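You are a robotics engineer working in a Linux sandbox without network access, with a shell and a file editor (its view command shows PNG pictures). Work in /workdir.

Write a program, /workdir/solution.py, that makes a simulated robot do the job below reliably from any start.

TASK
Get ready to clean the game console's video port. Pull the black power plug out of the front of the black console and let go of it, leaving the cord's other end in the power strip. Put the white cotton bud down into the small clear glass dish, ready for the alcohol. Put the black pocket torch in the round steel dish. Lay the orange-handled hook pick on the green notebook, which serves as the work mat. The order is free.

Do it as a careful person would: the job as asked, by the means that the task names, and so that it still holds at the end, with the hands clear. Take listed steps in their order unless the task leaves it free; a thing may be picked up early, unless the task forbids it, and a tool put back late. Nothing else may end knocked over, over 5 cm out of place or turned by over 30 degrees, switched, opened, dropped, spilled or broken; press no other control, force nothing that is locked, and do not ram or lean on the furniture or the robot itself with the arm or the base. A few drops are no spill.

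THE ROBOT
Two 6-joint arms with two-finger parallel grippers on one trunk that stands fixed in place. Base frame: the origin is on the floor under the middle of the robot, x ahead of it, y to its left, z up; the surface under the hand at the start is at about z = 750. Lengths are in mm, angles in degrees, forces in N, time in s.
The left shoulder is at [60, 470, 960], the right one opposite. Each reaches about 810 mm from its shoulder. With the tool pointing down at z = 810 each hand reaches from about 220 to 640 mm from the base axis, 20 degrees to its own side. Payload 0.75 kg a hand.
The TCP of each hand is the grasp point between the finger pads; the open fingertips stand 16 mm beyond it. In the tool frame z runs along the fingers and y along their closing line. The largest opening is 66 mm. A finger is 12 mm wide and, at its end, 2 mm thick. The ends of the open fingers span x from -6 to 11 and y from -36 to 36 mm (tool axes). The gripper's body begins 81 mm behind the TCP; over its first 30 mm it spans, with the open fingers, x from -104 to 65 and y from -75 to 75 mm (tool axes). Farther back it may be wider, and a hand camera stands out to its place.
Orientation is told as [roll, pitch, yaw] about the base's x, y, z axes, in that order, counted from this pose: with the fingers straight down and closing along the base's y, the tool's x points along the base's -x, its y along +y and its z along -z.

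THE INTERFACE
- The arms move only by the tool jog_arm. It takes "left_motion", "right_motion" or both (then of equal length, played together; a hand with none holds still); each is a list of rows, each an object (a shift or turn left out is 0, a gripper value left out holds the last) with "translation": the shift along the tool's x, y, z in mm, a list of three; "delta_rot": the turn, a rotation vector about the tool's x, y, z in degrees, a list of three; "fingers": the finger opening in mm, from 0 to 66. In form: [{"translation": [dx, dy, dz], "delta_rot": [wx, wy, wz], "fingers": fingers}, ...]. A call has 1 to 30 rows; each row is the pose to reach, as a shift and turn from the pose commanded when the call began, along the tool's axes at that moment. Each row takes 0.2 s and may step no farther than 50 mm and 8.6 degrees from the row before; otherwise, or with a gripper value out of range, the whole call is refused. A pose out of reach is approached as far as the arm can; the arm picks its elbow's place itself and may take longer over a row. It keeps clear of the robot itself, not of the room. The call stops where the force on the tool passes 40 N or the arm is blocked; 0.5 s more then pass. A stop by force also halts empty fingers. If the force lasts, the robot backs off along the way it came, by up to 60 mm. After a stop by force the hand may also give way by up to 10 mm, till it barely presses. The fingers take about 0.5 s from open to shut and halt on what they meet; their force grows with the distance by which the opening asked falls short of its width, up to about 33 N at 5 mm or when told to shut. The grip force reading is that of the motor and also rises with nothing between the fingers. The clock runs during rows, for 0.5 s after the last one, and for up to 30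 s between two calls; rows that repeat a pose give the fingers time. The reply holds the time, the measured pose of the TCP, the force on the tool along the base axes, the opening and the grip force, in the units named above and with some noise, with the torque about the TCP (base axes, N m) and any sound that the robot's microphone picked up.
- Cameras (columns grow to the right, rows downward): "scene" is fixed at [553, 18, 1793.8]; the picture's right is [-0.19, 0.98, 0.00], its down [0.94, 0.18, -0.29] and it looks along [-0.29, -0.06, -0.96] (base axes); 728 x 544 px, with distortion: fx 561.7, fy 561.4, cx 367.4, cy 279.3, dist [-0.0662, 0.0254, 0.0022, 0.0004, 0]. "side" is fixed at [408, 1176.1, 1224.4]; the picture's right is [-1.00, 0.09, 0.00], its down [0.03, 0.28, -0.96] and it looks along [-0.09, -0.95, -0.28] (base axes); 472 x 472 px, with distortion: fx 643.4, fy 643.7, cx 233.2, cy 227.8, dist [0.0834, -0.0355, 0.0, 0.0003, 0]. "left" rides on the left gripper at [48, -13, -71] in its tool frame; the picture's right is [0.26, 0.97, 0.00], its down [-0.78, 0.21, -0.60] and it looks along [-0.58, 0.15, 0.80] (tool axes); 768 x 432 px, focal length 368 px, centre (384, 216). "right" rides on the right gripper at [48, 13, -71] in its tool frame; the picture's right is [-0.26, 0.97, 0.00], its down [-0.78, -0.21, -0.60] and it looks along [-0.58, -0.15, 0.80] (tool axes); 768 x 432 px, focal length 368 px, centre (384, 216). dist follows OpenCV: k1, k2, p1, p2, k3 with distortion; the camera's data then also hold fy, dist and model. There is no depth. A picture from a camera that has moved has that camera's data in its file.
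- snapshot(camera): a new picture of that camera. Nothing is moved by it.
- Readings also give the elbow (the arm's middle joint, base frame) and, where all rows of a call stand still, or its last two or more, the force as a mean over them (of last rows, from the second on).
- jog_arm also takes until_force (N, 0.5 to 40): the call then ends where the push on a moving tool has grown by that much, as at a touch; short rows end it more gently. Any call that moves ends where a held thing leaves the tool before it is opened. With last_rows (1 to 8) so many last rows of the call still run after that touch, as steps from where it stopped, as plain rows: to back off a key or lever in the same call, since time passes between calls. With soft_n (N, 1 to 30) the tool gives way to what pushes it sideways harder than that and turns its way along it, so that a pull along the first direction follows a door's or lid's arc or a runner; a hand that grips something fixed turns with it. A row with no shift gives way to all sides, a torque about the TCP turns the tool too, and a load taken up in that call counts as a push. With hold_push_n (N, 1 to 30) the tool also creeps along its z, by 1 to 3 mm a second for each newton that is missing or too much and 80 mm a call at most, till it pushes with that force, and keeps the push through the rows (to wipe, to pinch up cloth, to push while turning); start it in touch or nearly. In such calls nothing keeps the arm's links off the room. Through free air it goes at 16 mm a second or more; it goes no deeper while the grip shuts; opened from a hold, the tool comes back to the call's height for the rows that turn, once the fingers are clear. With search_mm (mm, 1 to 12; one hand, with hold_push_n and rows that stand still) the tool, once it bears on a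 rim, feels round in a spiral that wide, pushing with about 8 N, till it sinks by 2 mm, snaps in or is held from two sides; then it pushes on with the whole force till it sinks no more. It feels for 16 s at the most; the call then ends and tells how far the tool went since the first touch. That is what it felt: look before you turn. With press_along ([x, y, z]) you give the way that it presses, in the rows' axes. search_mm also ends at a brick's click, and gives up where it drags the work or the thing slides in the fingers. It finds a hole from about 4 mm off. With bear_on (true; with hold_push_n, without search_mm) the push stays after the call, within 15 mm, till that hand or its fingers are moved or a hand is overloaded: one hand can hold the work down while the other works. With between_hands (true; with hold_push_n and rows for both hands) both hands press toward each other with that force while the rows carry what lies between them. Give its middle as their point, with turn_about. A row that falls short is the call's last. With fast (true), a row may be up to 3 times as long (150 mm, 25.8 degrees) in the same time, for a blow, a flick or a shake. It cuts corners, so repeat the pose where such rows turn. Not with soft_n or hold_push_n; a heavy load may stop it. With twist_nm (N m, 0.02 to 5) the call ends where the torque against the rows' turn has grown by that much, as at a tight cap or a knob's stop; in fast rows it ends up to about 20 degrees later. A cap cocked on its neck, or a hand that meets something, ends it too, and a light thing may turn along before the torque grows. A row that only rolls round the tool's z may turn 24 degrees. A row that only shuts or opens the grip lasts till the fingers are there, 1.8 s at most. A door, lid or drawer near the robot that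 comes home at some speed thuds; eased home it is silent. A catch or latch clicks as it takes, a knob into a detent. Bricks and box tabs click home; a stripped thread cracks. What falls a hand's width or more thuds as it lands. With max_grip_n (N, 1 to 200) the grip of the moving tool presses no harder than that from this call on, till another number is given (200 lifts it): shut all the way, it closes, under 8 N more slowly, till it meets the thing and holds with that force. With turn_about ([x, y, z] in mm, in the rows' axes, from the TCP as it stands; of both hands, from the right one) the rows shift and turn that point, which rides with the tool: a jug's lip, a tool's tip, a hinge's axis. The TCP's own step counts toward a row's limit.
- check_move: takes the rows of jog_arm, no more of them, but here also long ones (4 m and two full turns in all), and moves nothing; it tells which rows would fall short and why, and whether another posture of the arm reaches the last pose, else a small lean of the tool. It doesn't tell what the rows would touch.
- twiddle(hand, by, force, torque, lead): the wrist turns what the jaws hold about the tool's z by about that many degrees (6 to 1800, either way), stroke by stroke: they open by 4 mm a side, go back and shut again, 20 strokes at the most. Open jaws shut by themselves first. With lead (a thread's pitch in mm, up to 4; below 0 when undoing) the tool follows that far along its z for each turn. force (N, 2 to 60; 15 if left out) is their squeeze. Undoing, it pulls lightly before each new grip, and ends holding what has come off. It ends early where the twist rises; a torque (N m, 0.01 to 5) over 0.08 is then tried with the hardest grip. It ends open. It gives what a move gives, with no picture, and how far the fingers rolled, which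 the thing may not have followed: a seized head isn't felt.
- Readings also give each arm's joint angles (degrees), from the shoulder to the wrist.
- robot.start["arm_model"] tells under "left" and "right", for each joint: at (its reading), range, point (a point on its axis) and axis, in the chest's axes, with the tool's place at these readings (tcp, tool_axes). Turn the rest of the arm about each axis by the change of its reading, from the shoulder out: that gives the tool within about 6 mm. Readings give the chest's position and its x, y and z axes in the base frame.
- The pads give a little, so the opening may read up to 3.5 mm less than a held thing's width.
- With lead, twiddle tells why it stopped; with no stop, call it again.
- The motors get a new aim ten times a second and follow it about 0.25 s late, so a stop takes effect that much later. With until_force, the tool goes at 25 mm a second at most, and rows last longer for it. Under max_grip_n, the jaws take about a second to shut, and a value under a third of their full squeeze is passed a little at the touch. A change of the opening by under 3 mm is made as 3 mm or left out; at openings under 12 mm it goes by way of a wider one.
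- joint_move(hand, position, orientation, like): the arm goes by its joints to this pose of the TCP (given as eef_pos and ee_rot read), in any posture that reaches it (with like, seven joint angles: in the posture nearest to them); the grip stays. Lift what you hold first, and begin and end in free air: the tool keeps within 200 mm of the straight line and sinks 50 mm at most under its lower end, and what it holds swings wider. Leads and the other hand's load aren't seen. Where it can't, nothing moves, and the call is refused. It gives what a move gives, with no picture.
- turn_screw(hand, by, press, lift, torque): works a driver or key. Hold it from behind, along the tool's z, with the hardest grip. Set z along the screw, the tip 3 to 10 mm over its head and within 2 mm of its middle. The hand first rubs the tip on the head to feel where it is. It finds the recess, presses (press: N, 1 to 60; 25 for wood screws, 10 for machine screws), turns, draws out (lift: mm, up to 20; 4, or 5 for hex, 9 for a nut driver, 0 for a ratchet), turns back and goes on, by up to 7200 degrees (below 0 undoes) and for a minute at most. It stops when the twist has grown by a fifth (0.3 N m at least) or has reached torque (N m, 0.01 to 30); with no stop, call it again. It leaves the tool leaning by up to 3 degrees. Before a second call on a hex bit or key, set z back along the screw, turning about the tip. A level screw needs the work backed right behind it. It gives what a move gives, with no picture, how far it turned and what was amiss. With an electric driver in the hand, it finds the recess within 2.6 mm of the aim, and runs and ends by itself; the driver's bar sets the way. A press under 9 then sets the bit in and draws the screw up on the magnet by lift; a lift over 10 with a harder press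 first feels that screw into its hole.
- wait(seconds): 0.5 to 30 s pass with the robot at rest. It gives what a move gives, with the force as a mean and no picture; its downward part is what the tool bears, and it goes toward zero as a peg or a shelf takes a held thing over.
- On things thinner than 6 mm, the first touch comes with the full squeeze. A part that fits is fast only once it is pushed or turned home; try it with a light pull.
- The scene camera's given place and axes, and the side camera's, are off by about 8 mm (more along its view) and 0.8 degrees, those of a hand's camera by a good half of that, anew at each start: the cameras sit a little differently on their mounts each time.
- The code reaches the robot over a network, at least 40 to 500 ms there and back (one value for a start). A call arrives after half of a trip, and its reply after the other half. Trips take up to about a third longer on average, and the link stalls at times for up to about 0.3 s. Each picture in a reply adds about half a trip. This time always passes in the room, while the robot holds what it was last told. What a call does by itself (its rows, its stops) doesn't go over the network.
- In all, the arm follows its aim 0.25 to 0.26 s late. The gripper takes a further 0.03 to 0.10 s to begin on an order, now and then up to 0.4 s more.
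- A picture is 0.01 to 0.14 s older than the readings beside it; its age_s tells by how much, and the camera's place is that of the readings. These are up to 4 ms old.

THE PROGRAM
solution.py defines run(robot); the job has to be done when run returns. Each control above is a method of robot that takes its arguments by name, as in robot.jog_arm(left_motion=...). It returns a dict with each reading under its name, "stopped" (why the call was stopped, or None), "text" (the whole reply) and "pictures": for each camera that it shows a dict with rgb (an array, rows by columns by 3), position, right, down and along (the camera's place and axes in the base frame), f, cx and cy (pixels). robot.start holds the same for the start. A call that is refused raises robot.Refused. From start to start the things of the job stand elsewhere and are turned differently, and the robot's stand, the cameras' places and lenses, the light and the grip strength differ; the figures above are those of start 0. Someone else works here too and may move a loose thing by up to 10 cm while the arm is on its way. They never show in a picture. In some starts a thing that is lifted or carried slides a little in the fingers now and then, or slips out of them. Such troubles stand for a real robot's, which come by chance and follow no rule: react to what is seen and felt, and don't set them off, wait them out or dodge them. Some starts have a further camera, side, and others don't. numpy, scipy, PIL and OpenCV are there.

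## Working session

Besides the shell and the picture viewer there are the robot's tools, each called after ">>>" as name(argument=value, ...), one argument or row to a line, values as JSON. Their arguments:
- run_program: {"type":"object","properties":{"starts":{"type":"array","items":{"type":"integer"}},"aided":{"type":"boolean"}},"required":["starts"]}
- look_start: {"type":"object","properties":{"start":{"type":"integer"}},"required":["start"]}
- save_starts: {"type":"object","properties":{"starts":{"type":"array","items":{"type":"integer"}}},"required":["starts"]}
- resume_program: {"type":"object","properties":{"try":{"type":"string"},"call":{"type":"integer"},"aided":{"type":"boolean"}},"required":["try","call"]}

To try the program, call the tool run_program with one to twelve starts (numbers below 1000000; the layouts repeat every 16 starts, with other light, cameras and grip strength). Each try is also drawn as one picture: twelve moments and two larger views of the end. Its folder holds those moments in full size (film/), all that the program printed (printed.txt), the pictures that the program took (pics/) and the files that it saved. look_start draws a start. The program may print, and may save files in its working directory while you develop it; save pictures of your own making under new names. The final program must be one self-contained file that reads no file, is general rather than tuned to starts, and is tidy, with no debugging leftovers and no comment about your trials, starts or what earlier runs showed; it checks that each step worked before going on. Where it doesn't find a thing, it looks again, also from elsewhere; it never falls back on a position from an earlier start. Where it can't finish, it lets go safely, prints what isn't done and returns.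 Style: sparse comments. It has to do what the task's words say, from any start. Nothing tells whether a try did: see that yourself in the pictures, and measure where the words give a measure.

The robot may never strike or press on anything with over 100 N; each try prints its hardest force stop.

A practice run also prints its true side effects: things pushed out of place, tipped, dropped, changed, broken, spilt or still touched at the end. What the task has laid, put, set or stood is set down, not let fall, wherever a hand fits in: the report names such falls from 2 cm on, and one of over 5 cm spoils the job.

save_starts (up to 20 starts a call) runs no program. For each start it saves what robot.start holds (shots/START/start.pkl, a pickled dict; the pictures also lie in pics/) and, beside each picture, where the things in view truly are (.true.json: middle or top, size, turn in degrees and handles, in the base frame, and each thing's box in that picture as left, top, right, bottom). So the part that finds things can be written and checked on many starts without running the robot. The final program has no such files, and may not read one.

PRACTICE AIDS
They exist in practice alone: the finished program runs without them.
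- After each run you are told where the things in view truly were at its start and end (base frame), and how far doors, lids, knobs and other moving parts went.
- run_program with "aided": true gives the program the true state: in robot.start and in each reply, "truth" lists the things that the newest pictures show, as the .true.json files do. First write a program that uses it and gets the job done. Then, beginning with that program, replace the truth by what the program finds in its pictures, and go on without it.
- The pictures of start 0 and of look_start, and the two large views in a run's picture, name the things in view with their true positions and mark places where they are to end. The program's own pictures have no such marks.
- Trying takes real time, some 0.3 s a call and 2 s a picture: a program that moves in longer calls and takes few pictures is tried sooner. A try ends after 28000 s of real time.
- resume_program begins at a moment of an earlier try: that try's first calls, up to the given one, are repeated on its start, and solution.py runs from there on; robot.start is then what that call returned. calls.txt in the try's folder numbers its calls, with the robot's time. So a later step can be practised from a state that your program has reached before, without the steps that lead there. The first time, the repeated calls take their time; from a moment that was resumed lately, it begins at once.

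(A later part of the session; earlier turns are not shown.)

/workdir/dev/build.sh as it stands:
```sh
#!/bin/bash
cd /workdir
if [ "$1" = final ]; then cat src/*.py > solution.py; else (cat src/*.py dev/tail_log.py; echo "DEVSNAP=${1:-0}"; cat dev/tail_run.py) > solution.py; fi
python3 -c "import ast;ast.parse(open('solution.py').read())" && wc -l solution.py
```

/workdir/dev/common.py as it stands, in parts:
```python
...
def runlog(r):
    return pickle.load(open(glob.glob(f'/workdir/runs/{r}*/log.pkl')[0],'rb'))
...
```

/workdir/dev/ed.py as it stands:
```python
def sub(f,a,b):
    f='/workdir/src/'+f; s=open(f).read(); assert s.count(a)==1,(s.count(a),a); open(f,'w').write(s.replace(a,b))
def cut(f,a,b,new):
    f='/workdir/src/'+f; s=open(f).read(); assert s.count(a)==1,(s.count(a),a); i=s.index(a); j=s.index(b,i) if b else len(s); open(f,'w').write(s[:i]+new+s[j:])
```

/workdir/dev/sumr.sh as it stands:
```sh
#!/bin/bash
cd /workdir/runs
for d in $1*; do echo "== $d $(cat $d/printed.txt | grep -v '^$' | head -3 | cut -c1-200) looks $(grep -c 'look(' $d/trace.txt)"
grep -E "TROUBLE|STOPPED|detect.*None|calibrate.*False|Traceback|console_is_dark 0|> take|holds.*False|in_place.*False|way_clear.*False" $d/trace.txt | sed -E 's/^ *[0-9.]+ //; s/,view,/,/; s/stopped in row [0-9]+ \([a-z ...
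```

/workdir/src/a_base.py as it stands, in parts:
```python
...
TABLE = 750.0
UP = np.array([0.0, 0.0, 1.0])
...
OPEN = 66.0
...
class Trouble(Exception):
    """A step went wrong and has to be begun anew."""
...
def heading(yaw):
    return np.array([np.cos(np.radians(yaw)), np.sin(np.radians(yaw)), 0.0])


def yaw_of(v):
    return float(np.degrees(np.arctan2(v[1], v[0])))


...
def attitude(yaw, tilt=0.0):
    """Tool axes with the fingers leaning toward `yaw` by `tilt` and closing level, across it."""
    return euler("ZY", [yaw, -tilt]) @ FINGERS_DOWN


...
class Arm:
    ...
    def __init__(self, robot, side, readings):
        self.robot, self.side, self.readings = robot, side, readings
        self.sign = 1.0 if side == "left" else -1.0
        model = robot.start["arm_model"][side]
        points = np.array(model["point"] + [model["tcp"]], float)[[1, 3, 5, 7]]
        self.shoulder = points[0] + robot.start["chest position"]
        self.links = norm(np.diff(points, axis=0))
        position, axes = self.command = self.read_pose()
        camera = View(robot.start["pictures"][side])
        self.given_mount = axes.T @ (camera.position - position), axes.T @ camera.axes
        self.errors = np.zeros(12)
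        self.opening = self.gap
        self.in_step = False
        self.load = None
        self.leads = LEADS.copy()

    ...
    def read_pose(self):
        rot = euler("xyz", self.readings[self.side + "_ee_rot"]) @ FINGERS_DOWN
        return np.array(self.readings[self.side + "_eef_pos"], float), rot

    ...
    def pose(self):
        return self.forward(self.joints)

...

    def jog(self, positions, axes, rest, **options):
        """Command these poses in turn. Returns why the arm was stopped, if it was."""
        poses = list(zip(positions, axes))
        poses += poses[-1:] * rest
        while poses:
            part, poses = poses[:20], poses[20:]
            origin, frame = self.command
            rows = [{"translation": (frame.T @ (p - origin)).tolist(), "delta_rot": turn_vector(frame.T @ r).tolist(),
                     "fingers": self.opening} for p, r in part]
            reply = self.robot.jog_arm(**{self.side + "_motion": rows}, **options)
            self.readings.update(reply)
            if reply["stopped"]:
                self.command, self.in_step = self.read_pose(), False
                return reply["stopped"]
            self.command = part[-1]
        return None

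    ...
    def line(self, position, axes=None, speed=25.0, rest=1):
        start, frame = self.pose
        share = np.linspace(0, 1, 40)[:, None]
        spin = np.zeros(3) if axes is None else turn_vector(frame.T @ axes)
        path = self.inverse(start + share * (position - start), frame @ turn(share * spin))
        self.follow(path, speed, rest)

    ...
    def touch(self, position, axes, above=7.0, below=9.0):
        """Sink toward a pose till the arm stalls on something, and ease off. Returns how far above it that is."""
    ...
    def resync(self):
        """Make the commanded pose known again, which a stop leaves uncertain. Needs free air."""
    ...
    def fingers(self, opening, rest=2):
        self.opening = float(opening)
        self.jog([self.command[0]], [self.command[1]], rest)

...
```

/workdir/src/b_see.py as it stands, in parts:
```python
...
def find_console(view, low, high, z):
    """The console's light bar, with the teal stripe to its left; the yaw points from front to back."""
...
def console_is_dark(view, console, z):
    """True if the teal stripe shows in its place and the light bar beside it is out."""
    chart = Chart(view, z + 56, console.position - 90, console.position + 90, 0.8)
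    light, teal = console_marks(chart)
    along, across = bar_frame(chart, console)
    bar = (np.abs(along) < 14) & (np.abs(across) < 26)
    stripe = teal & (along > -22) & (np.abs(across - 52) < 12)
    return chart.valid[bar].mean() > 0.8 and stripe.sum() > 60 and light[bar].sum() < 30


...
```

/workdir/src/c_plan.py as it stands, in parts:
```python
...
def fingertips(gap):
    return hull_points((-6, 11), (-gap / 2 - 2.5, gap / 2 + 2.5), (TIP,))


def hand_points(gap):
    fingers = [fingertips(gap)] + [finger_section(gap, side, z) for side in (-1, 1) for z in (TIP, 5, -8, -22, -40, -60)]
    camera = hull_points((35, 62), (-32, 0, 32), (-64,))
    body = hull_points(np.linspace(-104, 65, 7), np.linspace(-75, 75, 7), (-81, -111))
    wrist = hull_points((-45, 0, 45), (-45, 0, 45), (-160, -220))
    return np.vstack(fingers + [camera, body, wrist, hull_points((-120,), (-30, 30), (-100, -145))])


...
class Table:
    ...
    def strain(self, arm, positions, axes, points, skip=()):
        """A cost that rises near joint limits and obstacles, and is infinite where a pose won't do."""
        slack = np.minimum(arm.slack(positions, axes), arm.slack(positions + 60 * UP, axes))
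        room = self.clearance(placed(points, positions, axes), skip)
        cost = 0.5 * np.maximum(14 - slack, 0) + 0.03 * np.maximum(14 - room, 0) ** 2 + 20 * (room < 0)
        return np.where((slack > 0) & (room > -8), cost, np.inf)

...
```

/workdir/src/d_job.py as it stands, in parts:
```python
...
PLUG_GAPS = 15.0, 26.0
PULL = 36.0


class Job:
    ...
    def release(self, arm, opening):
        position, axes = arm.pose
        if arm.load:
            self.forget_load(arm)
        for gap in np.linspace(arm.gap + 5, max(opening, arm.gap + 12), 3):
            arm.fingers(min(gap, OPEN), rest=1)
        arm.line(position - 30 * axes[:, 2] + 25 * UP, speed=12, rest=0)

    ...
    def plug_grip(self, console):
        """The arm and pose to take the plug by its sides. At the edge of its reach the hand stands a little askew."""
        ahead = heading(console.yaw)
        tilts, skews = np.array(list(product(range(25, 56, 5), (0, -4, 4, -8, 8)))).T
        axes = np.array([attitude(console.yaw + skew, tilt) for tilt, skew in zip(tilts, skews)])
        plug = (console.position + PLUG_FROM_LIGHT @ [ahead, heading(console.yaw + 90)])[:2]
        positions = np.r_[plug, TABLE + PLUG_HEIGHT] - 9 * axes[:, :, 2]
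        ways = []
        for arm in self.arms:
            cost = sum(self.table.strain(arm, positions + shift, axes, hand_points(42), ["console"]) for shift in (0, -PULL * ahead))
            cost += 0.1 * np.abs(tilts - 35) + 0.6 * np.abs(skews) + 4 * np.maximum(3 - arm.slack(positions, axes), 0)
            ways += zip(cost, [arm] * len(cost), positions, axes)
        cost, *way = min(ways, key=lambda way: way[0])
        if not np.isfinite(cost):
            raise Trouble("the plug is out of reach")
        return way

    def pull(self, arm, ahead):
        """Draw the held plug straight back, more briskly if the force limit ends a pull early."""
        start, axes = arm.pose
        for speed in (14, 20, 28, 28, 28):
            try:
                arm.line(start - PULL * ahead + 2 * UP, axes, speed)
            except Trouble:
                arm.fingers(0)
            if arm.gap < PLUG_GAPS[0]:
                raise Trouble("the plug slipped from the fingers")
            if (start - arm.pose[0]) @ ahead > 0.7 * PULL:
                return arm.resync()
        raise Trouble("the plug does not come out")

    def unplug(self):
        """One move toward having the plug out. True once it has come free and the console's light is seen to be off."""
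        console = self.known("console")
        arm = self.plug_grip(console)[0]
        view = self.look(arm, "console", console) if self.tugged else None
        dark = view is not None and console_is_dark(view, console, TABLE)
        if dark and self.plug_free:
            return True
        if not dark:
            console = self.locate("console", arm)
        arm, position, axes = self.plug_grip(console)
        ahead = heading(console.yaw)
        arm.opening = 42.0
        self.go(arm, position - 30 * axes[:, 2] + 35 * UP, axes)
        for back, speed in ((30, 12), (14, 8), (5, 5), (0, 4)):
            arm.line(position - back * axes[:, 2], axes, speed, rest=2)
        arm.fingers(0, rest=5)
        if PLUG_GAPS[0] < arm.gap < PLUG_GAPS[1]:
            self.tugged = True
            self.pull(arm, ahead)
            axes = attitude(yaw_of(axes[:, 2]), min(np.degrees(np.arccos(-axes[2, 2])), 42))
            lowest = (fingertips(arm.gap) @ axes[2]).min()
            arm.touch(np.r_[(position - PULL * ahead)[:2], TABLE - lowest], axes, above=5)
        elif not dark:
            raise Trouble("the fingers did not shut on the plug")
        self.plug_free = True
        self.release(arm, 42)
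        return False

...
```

```bash
cd /workdir; rm -rf src_v3; cp -r src src_v3; cd dev; cat ed.py; cat tplug.py; python3 - <<'EOF'
from ed import *
f='d_job.py'
sub(f,'PULL = 36.0\n','PULL, BEAR_DOWN = 40.0, 18.0\n')
sub(f,'''        tilts, skews = np.array(list(product(range(25, 56, 5), (0, -4, 4, -8, 8)))).T''','''        tilts, skews = np.array(list(product(range(25, 51, 5), (0, -4, 4, -8, 8, -12, 12)))).T''')
sub(f,'''            cost = sum(self.table.strain(arm, positions + shift, axes, hand_points(42), ["console"]) for shift in (0, -PULL * ahead))
''','''            cost = sum(self.table.strain(arm, positions - shift, axes, hand_points(42), ["console"])
                       for shift in (0, PULL * ahead + BEAR_DOWN * UP))
''')
cut(f,'    def pull(self, arm, ahead):','    def unplug(self):','''    def pull(self, arm, ahead):
        """Draw the held plug back, bearing down on it so that the console stays put. The hand sinks once it is free."""
        seated, (start, axes), out = arm.pose, arm.read_pose(), 0.0
        for _ in range(6):
            arm.jog([start - (out + step) * ahead - BEAR_DOWN * UP for step in (10, 22, 34)], [axes] * 3, 1)
            if arm.gap < PLUG_GAPS[0]:
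                raise Trouble("the plug slipped from the fingers")
            out, sunk = np.array([ahead, UP]) @ (start - arm.read_pose()[0])
            if out > 18 and sunk > 9:
                return
            if out > PULL:
                break
        arm.line(*seated, speed=8)
        raise Trouble("the plug does not come out")

    def lay_plug(self, arm, seat, console):
        """Lay the freed plug down away from its socket, toward the side that its cord runs to."""
        way = arm.pose[1][:, 2]
        axes = attitude(yaw_of(way), min(np.degrees(np.arccos(-way[2])), 42))
        shifts = np.array([(55, 25), (55, 0), (PULL, 25), (PULL, 0)])
        places = seat - shifts @ [heading(console.yaw), heading(console.yaw + 90)]
        places[:, 2] = TABLE - (fingertips(arm.gap) @ axes[2]).min()
        cost = self.table.strain(arm, places, np.array([axes] * 4), hand_points(42), ["console"]) + [0, 2, 2, 4]
        place = places[np.minimum(cost, [99, 99, 99, 98]).argmin()]
        arm.line(place + 24 * UP, axes, speed=12)
        arm.resync()
        if arm.touch(place, axes, above=5) > 12:
            raise Trouble("the plug met something above the table")

''')
sub(f,'''        ahead = heading(console.yaw)
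        arm.opening = 42.0
''','''        arm.opening = 42.0
''')
cut(f,'            self.pull(arm, ahead)\n','        elif not dark:','''            self.pull(arm, heading(console.yaw))
            self.plug_free = True
            self.lay_plug(arm, position, console)
''')
f='b_see.py'
sub(f,'''    """True if the teal stripe shows in its place and the light bar beside it is out."""
''','''    """True if the teal stripe shows in its place and no lit bar shows beside it."""
    if find_console(view, console.position - 175, console.position + 175, z):
        return False
''')
EOF
sed -n '/# -* the plug/,/# -* the whole/p' ../src/d_job.py; python3 tplug.py
```

```text
def sub(f,a,b):
    f='/workdir/src/'+f; s=open(f).read(); assert s.count(a)==1,(s.count(a),a); open(f,'w').write(s.replace(a,b))
def cut(f,a,b,new):
    f='/workdir/src/'+f; s=open(f).read(); assert s.count(a)==1,(s.count(a),a); i=s.index(a); j=s.index(b,i) if b else len(s); open(f,'w').write(s[:i]+new+s[j:])
from tplan import *
for s in (15,2,0,7):
    A,W=setup(s); J=S.Job.__new__(S.Job); J.arms=tuple(A); J.table=W; c0=W.spots['console'].position.copy()
    for d in ((0,0),(6,6),(12,12),(20,20),(-10,-10)):
        W.spots['console'].position=c0+[*d,0]
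        try:
            a,p,ax=J.plug_grip(W.spots['console']); print(s,d,a.side,p,'yaw %.0f tilt %.0f slack %.1f'%(S.yaw_of(ax[:,2]),np.degrees(np.arccos(-ax[2,2])),a.slack(p,ax)),a.inverse(p,ax))
        except S.Trouble as e: print(s,d,e)
    # ------------------------------------------------------------ the plug

    def plug_grip(self, console):
        """The arm and pose to take the plug by its sides. At the edge of its reach the hand stands a little askew."""
        ahead = heading(console.yaw)
        tilts, skews = np.array(list(product(range(25, 51, 5), (0, -4, 4, -8, 8, -12, 12)))).T
        axes = np.array([attitude(console.yaw + skew, tilt) for tilt, skew in zip(tilts, skews)])
        plug = (console.position + PLUG_FROM_LIGHT @ [ahead, heading(console.yaw + 90)])[:2]
        positions = np.r_[plug, TABLE + PLUG_HEIGHT] - 9 * axes[:, :, 2]
        ways = []
        for arm in self.arms:
            cost = sum(self.table.strain(arm, positions - shift, axes, hand_points(42), ["console"])
                       for shift in (0, PULL * ahead + BEAR_DOWN * UP))
            cost += 0.1 * np.abs(tilts - 35) + 0.6 * np.abs(skews) + 4 * np.maximum(3 - arm.slack(positions, axes), 0)
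            ways += zip(cost, [arm] * len(cost), positions, axes)
        cost, *way = min(ways, key=lambda way: way[0])
        if not np.isfinite(cost):
            raise Trouble("the plug is out of reach")
        return way

    def pull(self, arm, ahead):
        """Draw the held plug back, bearing down on it so that the console stays put. The hand sinks once it is free."""
        seated, (start, axes), out = arm.pose, arm.read_pose(), 0.0
        for _ in range(6):
            arm.jog([start - (out + step) * ahead - BEAR_DOWN * UP for step in (10, 22, 34)], [axes] * 3, 1)
            if arm.gap < PLUG_GAPS[0]:
                raise Trouble("the plug slipped from the fingers")
            out, sunk = np.array([ahead, UP]) @ (start - arm.read_pose()[0])
            if out > 18 and sunk > 9:
                return
            if out > PULL:
                break
        arm.line(*seated, speed=8)
        raise Trouble("the plug does not come out")

    def lay_plug(self, arm, seat, console):
        """Lay the freed plug down away from its socket, toward the side that its cord runs to."""
        way = arm.pose[1][:, 2]
        axes = attitude(yaw_of(way), min(np.degrees(np.arccos(-way[2])), 42))
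        shifts = np.array([(55, 25), (55, 0), (PULL, 25), (PULL, 0)])
        places = seat - shifts @ [heading(console.yaw), heading(console.yaw + 90)]
        places[:, 2] = TABLE - (fingertips(arm.gap) @ axes[2]).min()
        cost = self.table.strain(arm, places, np.array([axes] * 4), hand_points(42), ["console"]) + [0, 2, 2, 4]
        place = places[np.minimum(cost, [99, 99, 99, 98]).argmin()]
        arm.line(place + 24 * UP, axes, speed=12)
        arm.resync()
        if arm.touch(place, axes, above=5) > 12:
            raise Trouble("the plug met something above the table")

    def unplug(self):
        """One move toward having the plug out. True once it has come free and the console's light is seen to be off."""
        console = self.known("console")
        arm = self.plug_grip(console)[0]
        view = self.look(arm, "console", console) if self.tugged else None
        dark = view is not None and console_is_dark(view, console, TABLE)
        if dark and self.plug_free:
            return True
        if not dark:
            console = self.locate("console", arm)
        arm, position, axes = self.plug_grip(console)
        arm.opening = 42.0
        self.go(arm, position - 30 * axes[:, 2] + 35 * UP, axes)
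        for back, speed in ((30, 12), (14, 8), (5, 5), (0, 4)):
            arm.line(position - back * axes[:, 2], axes, speed, rest=2)
        arm.fingers(0, rest=5)
        if PLUG_GAPS[0] < arm.gap < PLUG_GAPS[1]:
            self.tugged = True
            self.pull(arm, heading(console.yaw))
            self.plug_free = True
            self.lay_plug(arm, position, console)
        elif not dark:
            raise Trouble("the fingers did not shut on the plug")
        self.plug_free = True
        self.release(arm, 42)
        return False

    # ------------------------------------------------------------ the whole
15 (0, 0) right [650.1 -98.  784.8] yaw 0 tilt 50 slack 3.2 [ 40.4 -13.2  36.2 -53.7  38.   75.7]
15 (6, 6) right [656.2 -93.  784.8] yaw 8 tilt 50 slack 4.5 [ 38.7 -14.5  38.8 -51.2  30.1  67.9]
15 (12, 12) right [662.3 -87.4 784.8] yaw 12 tilt 50 slack 3.6 [ 37.8 -13.6  37.  -46.5  27.4  60.3]
15 (20, 20) right [670.3 -79.4 784.8] yaw 12 tilt 50 slack 0.1 [ 37.9 -10.1  29.6 -41.7  30.2  55. ]
15 (-10, -10) right [ 641.2 -108.   785.9] yaw 0 tilt 40 slack 4.5 [ 38.6 -14.5  33.5 -35.6  43.6  58.9]
2 (0, 0) right [ 650.6 -148.   785.4] yaw 0 tilt 45 slack 10.2 [ 35.6 -20.2  47.9 -48.8  33.2  70.6]
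2 (6, 6) right [ 656.6 -142.   785.4] yaw 0 tilt 45 slack 8.3 [ 35.8 -18.3  43.8 -46.6  34.7  68. ]
2 (12, 12) right [ 662.1 -136.   784.8] yaw 0 tilt 50 slack 7.1 [ 36.7 -17.1  44.1 -57.3  32.9  78.2]
2 (20, 20) right [ 670.1 -128.   784.8] yaw 0 tilt 50 slack 4.2 [ 36.8 -14.2  38.1 -53.5  34.8  73.7]
2 (-10, -10) right [ 641.2 -158.   785.9] yaw 0 tilt 40 slack 12.3 [ 34.6 -22.3  49.5 -39.7  34.9  62.1]
0 (0, 0) right [601.2 -98.  785.9] yaw 0 tilt 40 slack 11.0 [ 42.  -21.   46.8 -41.8  40.2  68.9]
0 (6, 6) right [606.6 -92.  785.4] yaw 0 tilt 45 slack 9.9 [ 43.  -19.9  47.2 -50.9  38.4  77.4]
0 (12, 12) right [612.6 -86.  785.4] yaw 0 tilt 45 slack 7.9 [ 43.  -17.9  43.  -48.9  39.8  74.8]
0 (20, 20) right [620.6 -78.  785.4] yaw 0 tilt 45 slack 4.8 [ 43.  -14.8  36.7 -46.1  42.   71.2]
0 (-10, -10) right [ 591.2 -108.   785.9] yaw 0 tilt 40 slack 14.0 [ 41.9 -24.   53.1 -44.5  37.8  72.3]
7 (0, 0) right [ 652.5 -248.   786.8] yaw 0 tilt 30 slack 16.6 [ 24.3 -26.6  53.7 -20.1  36.8  37.6]
7 (6, 6) right [ 658.5 -242.   786.8] yaw 0 tilt 30 slack 14.9 [ 24.6 -24.9  50.3 -19.5  38.5  37.1]
7 (12, 12) right [ 663.8 -236.   786.4] yaw 0 tilt 35 slack 15.1 [ 25.6 -25.1  52.9 -27.1  32.9  44.6]
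7 (20, 20) right [ 671.8 -228.   786.4] yaw 0 tilt 35 slack 12.8 [ 25.9 -22.8  48.1 -25.8  35.2  43.3]
7 (-10, -10) right [ 642.5 -258.   786.8] yaw 0 tilt 30 slack 19.2 [ 23.7 -29.2  59.  -21.   34.1  38.5]
```

```bash
cd /workdir/dev; python3 - <<'EOF'
from ed import *
f='d_job.py'
sub(f,'np.array([(55, 25), (55, 0), (PULL, 25), (PULL, 0)])','np.array([(PULL, 0), (PULL, 25), (55, 0), (55, 25)])')
sub(f,''' + [0, 2, 2, 4]
        place = places[np.minimum(cost, [99, 99, 99, 98]).argmin()]
''',''' + [4, 2, 2, 0]
        place = places[cost.argmin()]
''')
sub(f,'''        elif not dark:
            raise Trouble("the fingers did not shut on the plug")
        self.plug_free = True
''','''        elif dark:
            self.plug_free = True
        else:
            raise Trouble("the fingers did not shut on the plug")
''')
EOF
./build.sh 0
cat > verdict.py <<'EOF'
# final state of each run from the logged truth (aided) 
from rl import *
for f in sorted(glob.glob('/workdir/runs/%s*/log.pkl'%sys.argv[1])):
    run=f.split('/')[-2]; T={}; T0={}
    for kind,kw,d in runlog(run):
        for t in d.get('truth') or []: T[t['name']]=t; T0.setdefault(t['name'],t)
        tm=d.get('time_s',0) or tm
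    c=lambda n,T=T:np.array(T[n]['centre']) if n in T else np.full(3,np.nan)
    print(run,'t%.0f'%tm,'plug',c('console power plug')-c('console power plug',T0),'con',(c('console power button')-c('console power button',T0))[:2],'torch',c('pocket torch')-c('steel parts dish'),'pick',c('hook pick')-c('notebook'),'bud',c('cotton bud')-c('small glass dish'))
EOF
```

```text
1538 solution.py
```

>>> run_program(
  starts=[48,49,50,51,52,53,54,63],
  aided=true,
)

```text
start 48: the program ran to its end; ended at 2 s after 3 calls; force stops 0; side effects: none; picture: runs/023_start48/film.png
truly, at the start (base frame, mm): console power plug middle [607.0, -98.0, 779.0], turned -90.0 degrees; cotton bud middle [327.0, -23.0, 752.0], turned -99.0 degrees; small glass dish middle [387.0, -82.0, 767.0], turned 152.0 degrees; pocket torch middle [431.0, -220.0, 760.0], turned -91.0 degrees; steel parts dish middle [298.0, -316.0, 771.0], turned 102.0 degrees; hook pick middle [233.0, -80.0, 758.0], turned 79.0 degrees; notebook middle [325.0, 236.0, 756.0], turned 155.0 degrees; torch button middle [430.0, -235.0, 770.0], slid to -0.0 (shut 0.0, open 2.0); wooden toothpick middle [465.0, -253.0, 753.0], turned 13.0 degrees; bottle cap middle [635.0, -322.0, 937.0], turned -102.0 degrees; alcohol bottle middle [635.0, -322.0, 846.0], turned -102.0 degrees; console video plug middle [515.0, 97.0, 755.0], turned -140.0 degrees; console power cord middle [642.0, -154.0, 763.0]; console power button middle [672.0, -84.0, 807.0], slid to -0.0 (shut 0.0, open 2.0); power strip switch middle [722.0, -225.0, 783.0], turned to 12.0 degrees (shut -12.0, open 12.0)
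truly, at the end (base frame, mm): console power plug middle [607.0, -98.0, 779.0], turned -90.0 degrees; cotton bud middle [327.0, -23.0, 752.0], turned -99.0 degrees; small glass dish middle [387.0, -82.0, 767.0], turned 152.0 degrees; pocket torch middle [431.0, -220.0, 760.0], turned -91.0 degrees; steel parts dish middle [298.0, -316.0, 771.0], turned 102.0 degrees; hook pick middle [233.0, -80.0, 758.0], turned 79.0 degrees; notebook middle [325.0, 236.0, 756.0], turned 155.0 degrees; torch button middle [430.0, -235.0, 770.0], slid to -0.0 (shut 0.0, open 2.0); wooden toothpick middle [465.0, -253.0, 753.0], turned 13.0 degrees; bottle cap middle [635.0, -322.0, 937.0], turned -102.0 degrees; alcohol bottle middle [635.0, -322.0, 846.0], turned -102.0 degrees; console video plug middle [515.0, 97.0, 755.0], turned -140.0 degrees; console power cord middle [642.0, -154.0, 763.0]; console power button middle [672.0, -84.0, 807.0], slid to -0.0 (shut 0.0, open 2.0); power strip switch middle [722.0, -225.0, 783.0], turned to 12.0 degrees (shut -12.0, open 12.0)
truly, parts that move: torch button slides from 0 (shut) to 2 (open) mm: -0 at the start, -0 to -0 on the way, -0 at the end; console power button slides from 0 (shut) to 2 (open) mm: -0 at the start, -0 to -0 on the way, -0 at the end; power strip switch turns from -12 (shut) to 12 (open) degrees: 12 at the start, 12 to 12 on the way, 12 at the end
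EXC w); s.n+=1; s.note(d); s.log.append((n,kw,s.pack(d))); return d
           ~~~~~~~~~~~~^^
Refused: 66.1 is not a number from 0 to 66

start 49: the program ran to its end; ended at 479 s after 246 calls; force stops 0; side effects: none; picture: runs/023_start49/film.png
truly, at the start (base frame, mm): console power plug middle [607.0, -98.0, 779.0], turned -90.0 degrees; cotton bud middle [314.0, 52.0, 752.0], turned -20.0 degrees; small glass dish middle [489.0, -17.0, 767.0], turned 123.0 degrees; pocket torch middle [431.0, -220.0, 760.0], turned -91.0 degrees; steel parts dish middle [309.0, -276.0, 771.0], turned 96.0 degrees; hook pick middle [346.0, -73.0, 758.0], turned 31.0 degrees; notebook middle [349.0, 267.0, 756.0], turned -178.0 degrees; torch button middle [430.0, -235.0, 770.0], slid to -0.0 (shut 0.0, open 2.0); console video plug middle [515.0, 97.0, 755.0], turned -140.0 degrees; wooden toothpick middle [465.0, -253.0, 753.0], turned 13.0 degrees; bottle cap middle [635.0, -322.0, 937.0], turned -102.0 degrees; alcohol bottle middle [635.0, -322.0, 846.0], turned -102.0 degrees; video lead middle [612.0, 251.0, 754.0]; console power cord middle [642.0, -154.0, 763.0]; console power button middle [672.0, -84.0, 807.0], slid to -0.0 (shut 0.0, open 2.0); power strip switch middle [722.0, -225.0, 783.0], turned to 12.0 degrees (shut -12.0, open 12.0)
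truly, at the end (base frame, mm): console power plug middle [587.0, -119.0, 760.0], turned -79.0 degrees; cotton bud middle [490.0, -29.0, 779.0], turned 100.0 degrees; small glass dish middle [489.0, -17.0, 767.0], turned 123.0 degrees; pocket torch middle [307.0, -270.0, 774.0], turned -91.0 degrees; steel parts dish middle [308.0, -275.0, 771.0], turned 95.0 degrees; hook pick middle [343.0, 267.0, 771.0], turned 90.0 degrees; notebook middle [347.0, 267.0, 756.0], turned -178.0 degrees; number two button middle [482.0, 544.0, 779.0], slid to -0.0 (shut 0.0, open 2.0); number three button middle [482.0, 525.0, 779.0], slid to -0.0 (shut 0.0, open 2.0); number one button middle [482.0, 563.0, 779.0], slid to -0.0 (shut 0.0, open 2.0); number four button middle [482.0, 506.0, 779.0], slid to -0.0 (shut 0.0, open 2.0); left thumb stick middle [507.0, 579.0, 791.0], turned to 0.0 degrees (shut 0.0, open 20.0); right thumb stick middle [507.0, 491.0, 791.0], turned to 0.0 degrees (shut 0.0, open 20.0); link button middle [506.0, 535.0, 779.0], slid to -0.0 (shut 0.0, open 2.0); game controller middle [480.0, 535.0, 764.0], turned -90.0 degrees; left stick dome middle [507.0, 579.0, 778.0], turned to -0.0 degrees (shut 0.0, open 20.0)
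truly, parts that move: torch button slides from 0 (shut) to 2 (open) mm: -0 at the start, -0 to -0 on the way, -0 at the end; console power button slides from 0 (shut) to 2 (open) mm: -0 at the start, -0 to -0 on the way, -0 at the end; power strip switch turns from -12 (shut) to 12 (open) degrees: 12 at the start, 12 to 12 on the way, 12 at the end; number two button slides from 0 (shut) to 2 (open) mm: -0 at the start, -0 to -0 on the way, -0 at the end; number three button slides from 0 (shut) to 2 (open) mm: -0 at the start, -0 to -0 on the way, -0 at the end; number one button slides from 0 (shut) to 2 (open) mm: -0 at the start, -0 to -0 on the way, -0 at the end; number four button slides from 0 (shut) to 2 (open) mm: -0 at the start, -0 to -0 on the way, -0 at the end; left thumb stick turns from 0 (shut) to 20 (open) degrees: 0 at the start, 0 to 0 on the way, 0 at the end

start 50: the program ran to its end; ended at 2 s after 3 calls; force stops 0; side effects: none; picture: runs/023_start50/film.png
truly, at the start (base frame, mm): console power plug middle [657.0, -148.0, 779.0], turned -90.0 degrees; cotton bud middle [405.0, 8.0, 752.0], turned -65.0 degrees; small glass dish middle [323.0, -141.0, 767.0], turned 73.0 degrees; pocket torch middle [481.0, -270.0, 760.0], turned -91.0 degrees; steel parts dish middle [339.0, -387.0, 771.0], turned 56.0 degrees; hook pick middle [386.0, -213.0, 758.0], turned 172.0 degrees; notebook middle [337.0, 211.0, 756.0], turned -86.0 degrees; bottle cap middle [685.0, -372.0, 937.0], turned -102.0 degrees; torch button middle [480.0, -285.0, 770.0], slid to -0.0 (shut 0.0, open 2.0); wooden toothpick middle [515.0, -302.0, 753.0], turned 13.0 degrees; alcohol bottle middle [685.0, -372.0, 846.0], turned -102.0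 degrees; console video plug middle [565.0, 47.0, 755.0], turned -140.0 degrees
truly, at the end (base frame, mm): console power plug middle [657.0, -148.0, 779.0], turned -90.0 degrees; cotton bud middle [405.0, 8.0, 752.0], turned -65.0 degrees; small glass dish middle [323.0, -141.0, 767.0], turned 73.0 degrees; pocket torch middle [481.0, -270.0, 760.0], turned -91.0 degrees; steel parts dish middle [339.0, -387.0, 771.0], turned 56.0 degrees; hook pick middle [386.0, -213.0, 758.0], turned 172.0 degrees; notebook middle [337.0, 211.0, 756.0], turned -86.0 degrees; bottle cap middle [685.0, -372.0, 937.0], turned -102.0 degrees; torch button middle [480.0, -285.0, 770.0], slid to -0.0 (shut 0.0, open 2.0); wooden toothpick middle [515.0, -302.0, 753.0], turned 13.0 degrees; alcohol bottle middle [685.0, -372.0, 846.0], turned -102.0 degrees; console video plug middle [565.0, 47.0, 755.0], turned -140.0 degrees
truly, parts that move: torch button slides from 0 (shut) to 2 (open) mm: -0 at the start, -0 to -0 on the way, -0 at the end
EXC w); s.n+=1; s.note(d); s.log.append((n,kw,s.pack(d))); return d
           ~~~~~~~~~~~~^^
Refused: 66.1 is not a number from 0 to 66

start 51: the program ran to its end; ended at 498 s after 282 calls; force stops 0; side effects: none; picture: runs/023_start51/film.png
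truly, at the start (base frame, mm): console power plug middle [657.0, -148.0, 779.0], turned -90.0 degrees; cotton bud middle [276.0, 23.0, 752.0], turned 110.0 degrees; small glass dish middle [488.0, -101.0, 767.0], turned -133.0 degrees; pocket torch middle [481.0, -270.0, 760.0], turned -91.0 degrees; steel parts dish middle [314.0, -403.0, 771.0], turned 77.0 degrees; hook pick middle [341.0, -158.0, 758.0], turned 63.0 degrees; notebook middle [344.0, 175.0, 756.0], turned -80.0 degrees; torch button middle [480.0, -285.0, 770.0], slid to -0.0 (shut 0.0, open 2.0); bottle cap middle [685.0, -372.0, 937.0], turned -102.0 degrees; wooden toothpick middle [515.0, -302.0, 753.0], turned 13.0 degrees; console video plug middle [565.0, 47.0, 755.0], turned -140.0 degrees; alcohol bottle middle [685.0, -372.0, 846.0], turned -102.0 degrees
truly, at the end (base frame, mm): console power plug middle [634.0, -175.0, 760.0], turned -77.0 degrees; cotton bud middle [498.0, -107.0, 779.0], turned 149.0 degrees; small glass dish middle [488.0, -101.0, 767.0], turned -133.0 degrees; pocket torch middle [316.0, -397.0, 774.0], turned -100.0 degrees; steel parts dish middle [314.0, -403.0, 771.0], turned 77.0 degrees; hook pick middle [342.0, 167.0, 771.0], turned -170.0 degrees; notebook middle [344.0, 175.0, 756.0], turned -80.0 degrees; torch button middle [314.0, -411.0, 784.0], slid to -0.0 (shut 0.0, open 2.0); number one button middle [532.0, 514.0, 779.0], slid to -0.0 (shut 0.0, open 2.0); number two button middle [532.0, 495.0, 779.0], slid to -0.0 (shut 0.0, open 2.0); number three button middle [532.0, 476.0, 779.0], slid to -0.0 (shut 0.0, open 2.0); left thumb stick middle [557.0, 529.0, 791.0], turned to 0.0 degrees (shut 0.0, open 20.0); number four button middle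 [532.0, 457.0, 779.0], slid to -0.0 (shut 0.0, open 2.0); left stick dome middle [557.0, 529.0, 778.0], turned to 0.0 degrees (shut 0.0, open 20.0); game controller middle [530.0, 485.0, 764.0], turned -90.0 degrees; link button middle [556.0, 485.0, 779.0], slid to -0.0 (shut 0.0, open 2.0)
truly, parts that move: torch button slides from 0 (shut) to 2 (open) mm: -0 at the start, -0 to -0 on the way, -0 at the end; number one button slides from 0 (shut) to 2 (open) mm: -0 at the start, -0 to -0 on the way, -0 at the end; number two button slides from 0 (shut) to 2 (open) mm: -0 at the start, -0 to -0 on the way, -0 at the end; number three button slides from 0 (shut) to 2 (open) mm: -0 at the start, -0 to -0 on the way, -0 at the end; left thumb stick turns from 0 (shut) to 20 (open) degrees: 0 at the start, 0 to 0 on the way, 0 at the end; number four button slides from 0 (shut) to 2 (open) mm: -0 at the start, -0 to -0 on the way, -0 at the end; left stick dome turns from 0 (shut) to 20 (open) degrees: 0 at the start, 0 to 0 on the way, 0 at the end; link button slides from 0 (shut) to 2 (open) mm: -0 at the start, -0 to -0 on the way, -0 at the end

start 52: the program ran to its end; ended at 2 s after 3 calls; force stops 0; side effects: none; picture: runs/023_start52/film.png
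truly, at the start (base frame, mm): console power plug middle [607.0, -98.0, 779.0], turned -90.0 degrees; cotton bud middle [379.0, -11.0, 752.0], turned -137.0 degrees; small glass dish middle [385.0, -96.0, 767.0], turned -76.0 degrees; pocket torch middle [431.0, -220.0, 760.0], turned -91.0 degrees; steel parts dish middle [261.0, -214.0, 771.0], turned -97.0 degrees; hook pick middle [224.0, -1.0, 758.0], turned -101.0 degrees; notebook middle [303.0, 284.0, 756.0], turned 89.0 degrees; console video plug middle [515.0, 97.0, 755.0], turned -140.0 degrees; torch button middle [430.0, -235.0, 770.0], slid to -0.0 (shut 0.0, open 2.0); video lead middle [612.0, 251.0, 754.0]; wooden toothpick middle [465.0, -253.0, 753.0], turned 13.0 degrees; bottle cap middle [635.0, -322.0, 937.0], turned -102.0 degrees; right thumb stick middle [507.0, 491.0, 791.0], turned to 0.0 degrees (shut 0.0, open 20.0); console power button middle [672.0, -84.0, 807.0], slid to -0.0 (shut 0.0, open 2.0); disc lid middle [746.0, 53.0, 809.0], turned to -0.0 degrees (shut 0.0, open 100.0); right stick dome middle [507.0, 491.0, 778.0], turned to 0.0 degrees (shut 0.0, open 20.0)
truly, at the end (base frame, mm): console power plug middle [607.0, -98.0, 779.0], turned -90.0 degrees; cotton bud middle [379.0, -11.0, 752.0], turned -137.0 degrees; small glass dish middle [385.0, -96.0, 767.0], turned -76.0 degrees; pocket torch middle [431.0, -220.0, 760.0], turned -91.0 degrees; steel parts dish middle [261.0, -214.0, 771.0], turned -97.0 degrees; hook pick middle [224.0, -1.0, 758.0], turned -101.0 degrees; notebook middle [303.0, 284.0, 756.0], turned 89.0 degrees; console video plug middle [515.0, 97.0, 755.0], turned -140.0 degrees; torch button middle [430.0, -235.0, 770.0], slid to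 -0.0 (shut 0.0, open 2.0); video lead middle [612.0, 251.0, 754.0]; wooden toothpick middle [465.0, -253.0, 753.0], turned 13.0 degrees; bottle cap middle [635.0, -322.0, 937.0], turned -102.0 degrees; right thumb stick middle [507.0, 491.0, 791.0], turned to 0.0 degrees (shut 0.0, open 20.0); console power button middle [672.0, -84.0, 807.0], slid to -0.0 (shut 0.0, open 2.0); disc lid middle [746.0, 53.0, 809.0], turned to -0.0 degrees (shut 0.0, open 100.0); right stick dome middle [507.0, 491.0, 778.0], turned to 0.0 degrees (shut 0.0, open 20.0)
truly, parts that move: torch button slides from 0 (shut) to 2 (open) mm: -0 at the start, -0 to -0 on the way, -0 at the end; right thumb stick turns from 0 (shut) to 20 (open) degrees: 0 at the start, 0 to 0 on the way, 0 at the end; console power button slides from 0 (shut) to 2 (open) mm: -0 at the start, -0 to -0 on the way, -0 at the end; disc lid turns from 0 (shut) to 100 (open) degrees: -0 at the start, -0 to -0 on the way, -0 at the end; right stick dome turns from 0 (shut) to 20 (open) degrees: 0 at the start, 0 to 0 on the way, 0 at the end
EXC w); s.n+=1; s.note(d); s.log.append((n,kw,s.pack(d))); return d
           ~~~~~~~~~~~~^^
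Refused: 66.1 is not a number from 0 to 66

start 53: the program ran to its end; ended at 479 s after 250 calls; force stops 1, the hardest at 40 N; side effects: none; picture: runs/023_start53/film.png
truly, at the start (base frame, mm): console power plug middle [657.0, -148.0, 779.0], turned -90.0 degrees; cotton bud middle [290.0, -4.0, 752.0], turned -136.0 degrees; small glass dish middle [529.0, -232.0, 767.0], turned 94.0 degrees; pocket torch middle [481.0, -270.0, 760.0], turned -91.0 degrees; steel parts dish middle [336.0, -340.0, 771.0], turned -34.0 degrees; hook pick middle [362.0, -130.0, 758.0], turned -17.0 degrees; notebook middle [356.0, 166.0, 756.0], turned 102.0 degrees; bottle cap middle [685.0, -372.0, 937.0], turned -102.0 degrees; torch button middle [480.0, -285.0, 770.0], slid to -0.0 (shut 0.0, open 2.0); wooden toothpick middle [515.0, -302.0, 753.0], turned 13.0 degrees; console video plug middle [565.0, 47.0, 755.0], turned -140.0 degrees; alcohol bottle middle [685.0, -372.0, 846.0], turned -102.0 degrees; console power cord middle [692.0, -204.0, 763.0]; video lead middle [662.0, 202.0, 754.0]; console power button middle [722.0, -134.0, 807.0], slid to -0.0 (shut 0.0, open 2.0); power strip switch middle [772.0, -275.0, 783.0], turned to 12.0 degrees (shut -12.0, open 12.0)
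truly, at the end (base frame, mm): console power plug middle [636.0, -166.0, 760.0], turned -76.0 degrees; cotton bud middle [535.0, -243.0, 779.0], turned 129.0 degrees; small glass dish middle [529.0, -232.0, 767.0], turned 94.0 degrees; pocket torch middle [337.0, -334.0, 774.0], turned -90.0 degrees; steel parts dish middle [335.0, -340.0, 771.0], turned -34.0 degrees; hook pick middle [355.0, 176.0, 771.0], turned 11.0 degrees; notebook middle [356.0, 166.0, 756.0], turned 102.0 degrees; torch button middle [336.0, -349.0, 784.0], slid to -0.0 (shut 0.0, open 2.0); number one button middle [532.0, 513.0, 779.0], slid to -0.0 (shut 0.0, open 2.0); number two button middle [532.0, 494.0, 779.0], slid to -0.0 (shut 0.0, open 2.0); number three button middle [532.0, 475.0, 779.0], slid to -0.0 (shut 0.0, open 2.0); left thumb stick middle [557.0, 529.0, 791.0], turned to 0.0 degrees (shut 0.0, open 20.0); number four button middle [532.0, 456.0, 779.0], slid to -0.0 (shut 0.0, open 2.0); left stick dome middle [557.0, 529.0, 778.0], turned to -0.0 degrees (shut 0.0, open 20.0); game controller middle [530.0, 485.0, 764.0], turned -90.0 degrees; link button middle [556.0, 485.0, 779.0], slid to -0.0 (shut 0.0, open 2.0)
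truly, parts that move: torch button slides from 0 (shut) to 2 (open) mm: -0 at the start, -0 to -0 on the way, -0 at the end; console power button slides from 0 (shut) to 2 (open) mm: -0 at the start, -0 to -0 on the way, -0 at the end; power strip switch turns from -12 (shut) to 12 (open) degrees: 12 at the start, 12 to 12 on the way, 12 at the end; number one button slides from 0 (shut) to 2 (open) mm: -0 at the start, -0 to -0 on the way, -0 at the end; number two button slides from 0 (shut) to 2 (open) mm: -0 at the start, -0 to -0 on the way, -0 at the end; number three button slides from 0 (shut) to 2 (open) mm: -0 at the start, -0 to -0 on the way, -0 at the end; left thumb stick turns from 0 (shut) to 20 (open) degrees: 0 at the start, 0 to 0 on the way, 0 at the end; number four button slides from 0 (shut) to 2 (open) mm: -0 at the start, -0 to -0 on the way, -0 at the end

start 54: the program ran to its end; ended at 509 s after 294 calls; force stops 1, the hardest at 40 N; side effects: none; picture: runs/023_start54/film.png
truly, at the start (base frame, mm): console power plug middle [607.0, -198.0, 779.0], turned -90.0 degrees; cotton bud middle [407.0, -88.0, 752.0], turned 158.0 degrees; small glass dish middle [362.0, -194.0, 767.0], turned 41.0 degrees; pocket torch middle [431.0, -320.0, 760.0], turned -91.0 degrees; steel parts dish middle [302.0, -417.0, 771.0], turned 7.0 degrees; hook pick middle [249.0, -132.0, 758.0], turned 179.0 degrees; notebook middle [307.0, 75.0, 756.0], turned 26.0 degrees; torch button middle [430.0, -335.0, 770.0], slid to -0.0 (shut 0.0, open 2.0); bottle cap middle [635.0, -422.0, 937.0], turned -102.0 degrees; wooden toothpick middle [465.0, -352.0, 753.0], turned 13.0 degrees; console video plug middle [515.0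, -3.0, 755.0], turned -140.0 degrees; alcohol bottle middle [635.0, -422.0, 846.0], turned -102.0 degrees
truly, at the end (base frame, mm): console power plug middle [583.0, -223.0, 760.0], turned -75.0 degrees; cotton bud middle [353.0, -186.0, 779.0], turned 141.0 degrees; small glass dish middle [362.0, -194.0, 767.0], turned 41.0 degrees; pocket torch middle [304.0, -414.0, 774.0], turned -90.0 degrees; steel parts dish middle [302.0, -417.0, 771.0], turned 7.0 degrees; hook pick middle [305.0, 75.0, 771.0], turned 110.0 degrees; notebook middle [305.0, 74.0, 756.0], turned 26.0 degrees; torch button middle [304.0, -429.0, 784.0], slid to -0.0 (shut 0.0, open 2.0); number one button middle [482.0, 464.0, 779.0], slid to -0.0 (shut 0.0, open 2.0); left thumb stick middle [507.0, 479.0, 791.0], turned to 0.0 degrees (shut 0.0, open 20.0); number two button middle [482.0, 445.0, 779.0], slid to -0.0 (shut 0.0, open 2.0); left stick dome middle [507.0, 479.0, 778.0], turned to 0.0 degrees (shut 0.0, open 20.0); number three button middle [482.0, 426.0, 779.0], slid to -0.0 (shut 0.0, open 2.0); number four button middle [482.0, 407.0, 779.0], slid to -0.0 (shut 0.0, open 2.0); link button middle [506.0, 435.0, 779.0], slid to -0.0 (shut 0.0, open 2.0); game controller middle [480.0, 435.0, 764.0], turned -90.0 degrees
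truly, parts that move: torch button slides from 0 (shut) to 2 (open) mm: -0 at the start, -0 to -0 on the way, -0 at the end; left thumb stick turns from 0 (shut) to 20 (open) degrees: 0 at the start, 0 to 0 on the way, 0 at the end; number one button slides from 0 (shut) to 2 (open) mm: -0 at the start, -0 to -0 on the way, -0 at the end; number two button slides from 0 (shut) to 2 (open) mm: -0 at the start, -0 to -0 on the way, -0 at the end; left stick dome turns from 0 (shut) to 20 (open) degrees: 0 at the start, 0 to 0 on the way, 0 at the end; number three button slides from 0 (shut) to 2 (open) mm: -0 at the start, -0 to -0 on the way, -0 at the end; number four button slides from 0 (shut) to 2 (open) mm: -0 at the start, -0 to -0 on the way, -0 at the end; link button slides from 0 (shut) to 2 (open) mm: -0 at the start, -0 to -0 on the way, -0 at the end

start 63: the program ran to its end; ended at 461 s after 239 calls; force stops 1, the hardest at 40 N; side effects: none; picture: runs/023_start63/film.png
truly, at the start (base frame, mm): console power plug middle [657.0, -98.0, 779.0], turned -90.0 degrees; cotton bud middle [473.0, 40.0, 752.0], turned 170.0 degrees; small glass dish middle [375.0, -77.0, 767.0], turned -118.0 degrees; pocket torch middle [481.0, -220.0, 760.0], turned -91.0 degrees; steel parts dish middle [329.0, -323.0, 771.0], turned -56.0 degrees; hook pick middle [309.0, -74.0, 758.0], turned 91.0 degrees; notebook middle [333.0, 165.0, 756.0], turned 2.0 degrees; torch button middle [480.0, -235.0, 770.0], slid to -0.0 (shut 0.0, open 2.0); bottle cap middle [685.0, -322.0, 937.0], turned -102.0 degrees; wooden toothpick middle [515.0, -252.0, 753.0], turned 13.0 degrees; console video plug middle [565.0, 97.0, 755.0], turned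 -140.0 degrees; alcohol bottle middle [685.0, -322.0, 846.0], turned -102.0 degrees; console power cord middle [692.0, -154.0, 763.0]; console power button middle [722.0, -84.0, 807.0], slid to -0.0 (shut 0.0, open 2.0)
truly, at the end (base frame, mm): console power plug middle [637.0, -121.0, 760.0], turned -78.0 degrees; cotton bud middle [374.0, -89.0, 779.0], turned -100.0 degrees; small glass dish middle [375.0, -77.0, 767.0], turned -118.0 degrees; pocket torch middle [328.0, -316.0, 774.0], turned -90.0 degrees; steel parts dish middle [328.0, -322.0, 771.0], turned -58.0 degrees; hook pick middle [336.0, 163.0, 771.0], turned 90.0 degrees; notebook middle [333.0, 165.0, 756.0], turned 2.0 degrees; number three button middle [532.0, 525.0, 779.0], slid to -0.0 (shut 0.0, open 2.0); number four button middle [532.0, 506.0, 779.0], slid to -0.0 (shut 0.0, open 2.0); left thumb stick middle [557.0, 579.0, 791.0], turned to 0.0 degrees (shut 0.0, open 20.0); right thumb stick middle [557.0, 491.0, 791.0], turned to 0.0 degrees (shut 0.0, open 20.0); game controller middle [530.0, 535.0, 764.0], turned -90.0 degrees; link button middle [556.0, 535.0, 779.0], slid to -0.0 (shut 0.0, open 2.0); left stick dome middle [557.0, 579.0, 778.0], turned to -0.0 degrees (shut 0.0, open 20.0); right stick dome middle [557.0, 491.0, 778.0], turned to -0.0 degrees (shut 0.0, open 20.0); flowered mug middle [559.0, -770.0, 802.0], turned -131.0 degrees
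truly, parts that move: torch button slides from 0 (shut) to 2 (open) mm: -0 at the start, -0 to -0 on the way, -0 at the end; console power button slides from 0 (shut) to 2 (open) mm: -0 at the start, -0 to -0 on the way, -0 at the end; number three button slides from 0 (shut) to 2 (open) mm: -0 at the start, -0 to -0 on the way, -0 at the end; number four button slides from 0 (shut) to 2 (open) mm: -0 at the start, -0 to -0 on the way, -0 at the end; left thumb stick turns from 0 (shut) to 20 (open) degrees: 0 at the start, 0 to 0 on the way, 0 at the end; right thumb stick turns from 0 (shut) to 20 (open) degrees: 0 at the start, 0 to 0 on the way, 0 at the end; link button slides from 0 (shut) to 2 (open) mm: -0 at the start, -0 to -0 on the way, -0 at the end; left stick dome turns from 0 (shut) to 20 (open) degrees: -0 at the start, -0 to -0 on the way, -0 at the end
```

```bash
cd /workdir/dev; python3 - <<'EOF'
from ed import *
f='a_base.py'
sub(f,'        self.opening = self.gap\n','        self.opening = OPEN\n')
sub(f,'''            reply = self.robot.jog_arm(**{self.side + "_motion": rows}, **options)
''','''            try:
                reply = self.robot.jog_arm(**{self.side + "_motion": rows})
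            except self.robot.Refused as refusal:
                raise Trouble(f"the {self.side} arm refused a move: {refusal}") from None
''')
sub(f,'def jog(self, positions, axes, rest, **options):','def jog(self, positions, axes, rest):')
sub(f,'        self.opening = float(opening)\n','        self.opening = min(float(opening), OPEN)\n')
f='d_job.py'
sub(f,'arm.fingers(min(gap, OPEN), rest=1)','arm.fingers(gap, rest=1)')
EOF
./build.sh 0; ./sumr.sh 023; python3 verdict.py 023
```

```text
1541 solution.py
== 023_start48 EXC w); s.n+=1; s.note(d); s.log.append((n,kw,s.pack(d))); return d
    return self._answer() looks 0
Traceback (most recent call last):;
== 023_start49  looks 29
c58 T(torch);c130 T(pick);c174 T(bud);
== 023_start50 EXC w); s.n+=1; s.note(d); s.log.append((n,kw,s.pack(d))); return d
    return self._answer() looks 0
Traceback (most recent call last):;
== 023_start51  looks 31
c42 detect(view,console,[590, -200, 750]) -> None ;c63 T(torch);c134 T(pick);c172 T(pick);c215 T(bud);
== 023_start52 EXC w); s.n+=1; s.note(d); s.log.append((n,kw,s.pack(d))); return d
    return self._answer() looks 0
Traceback (most recent call last):;
== 023_start53  looks 31
c63 T(torch);c115 STOPPED right the force on the tool passed its limit at 40 N  pos [652, -147, 782] gap 20;c134 T(pick);c161 deliver(left) TROUBLE the pick met something above its place;c187 T(bud);
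== 023_start54  looks 41
c58 T(torch);c64 in_place(right,torch) -> False ;c92 STOPPED right the force on the tool passed its limit at 40 N  pos [425, -357, 765] gap 26;c92 take(torch) TROUBLE the fingers did not shut on the torch;c97 T(torch);c170 T(pick);c230 T(bud);
== 023_start63  looks 28
c58 T(torch);c114 STOPPED right the force on the tool passed its limit at 40 N  pos [643, -95, 780] gap 20;c133 T(pick);c176 T(bud);Traceback (most recent call last):
  File "/workdir/dev/verdict.py", line 7, in <module>
    tm=d.get('time_s',0) or tm
                            ^^
NameError: name 'tm' is not defined. Did you mean: 't'?
```

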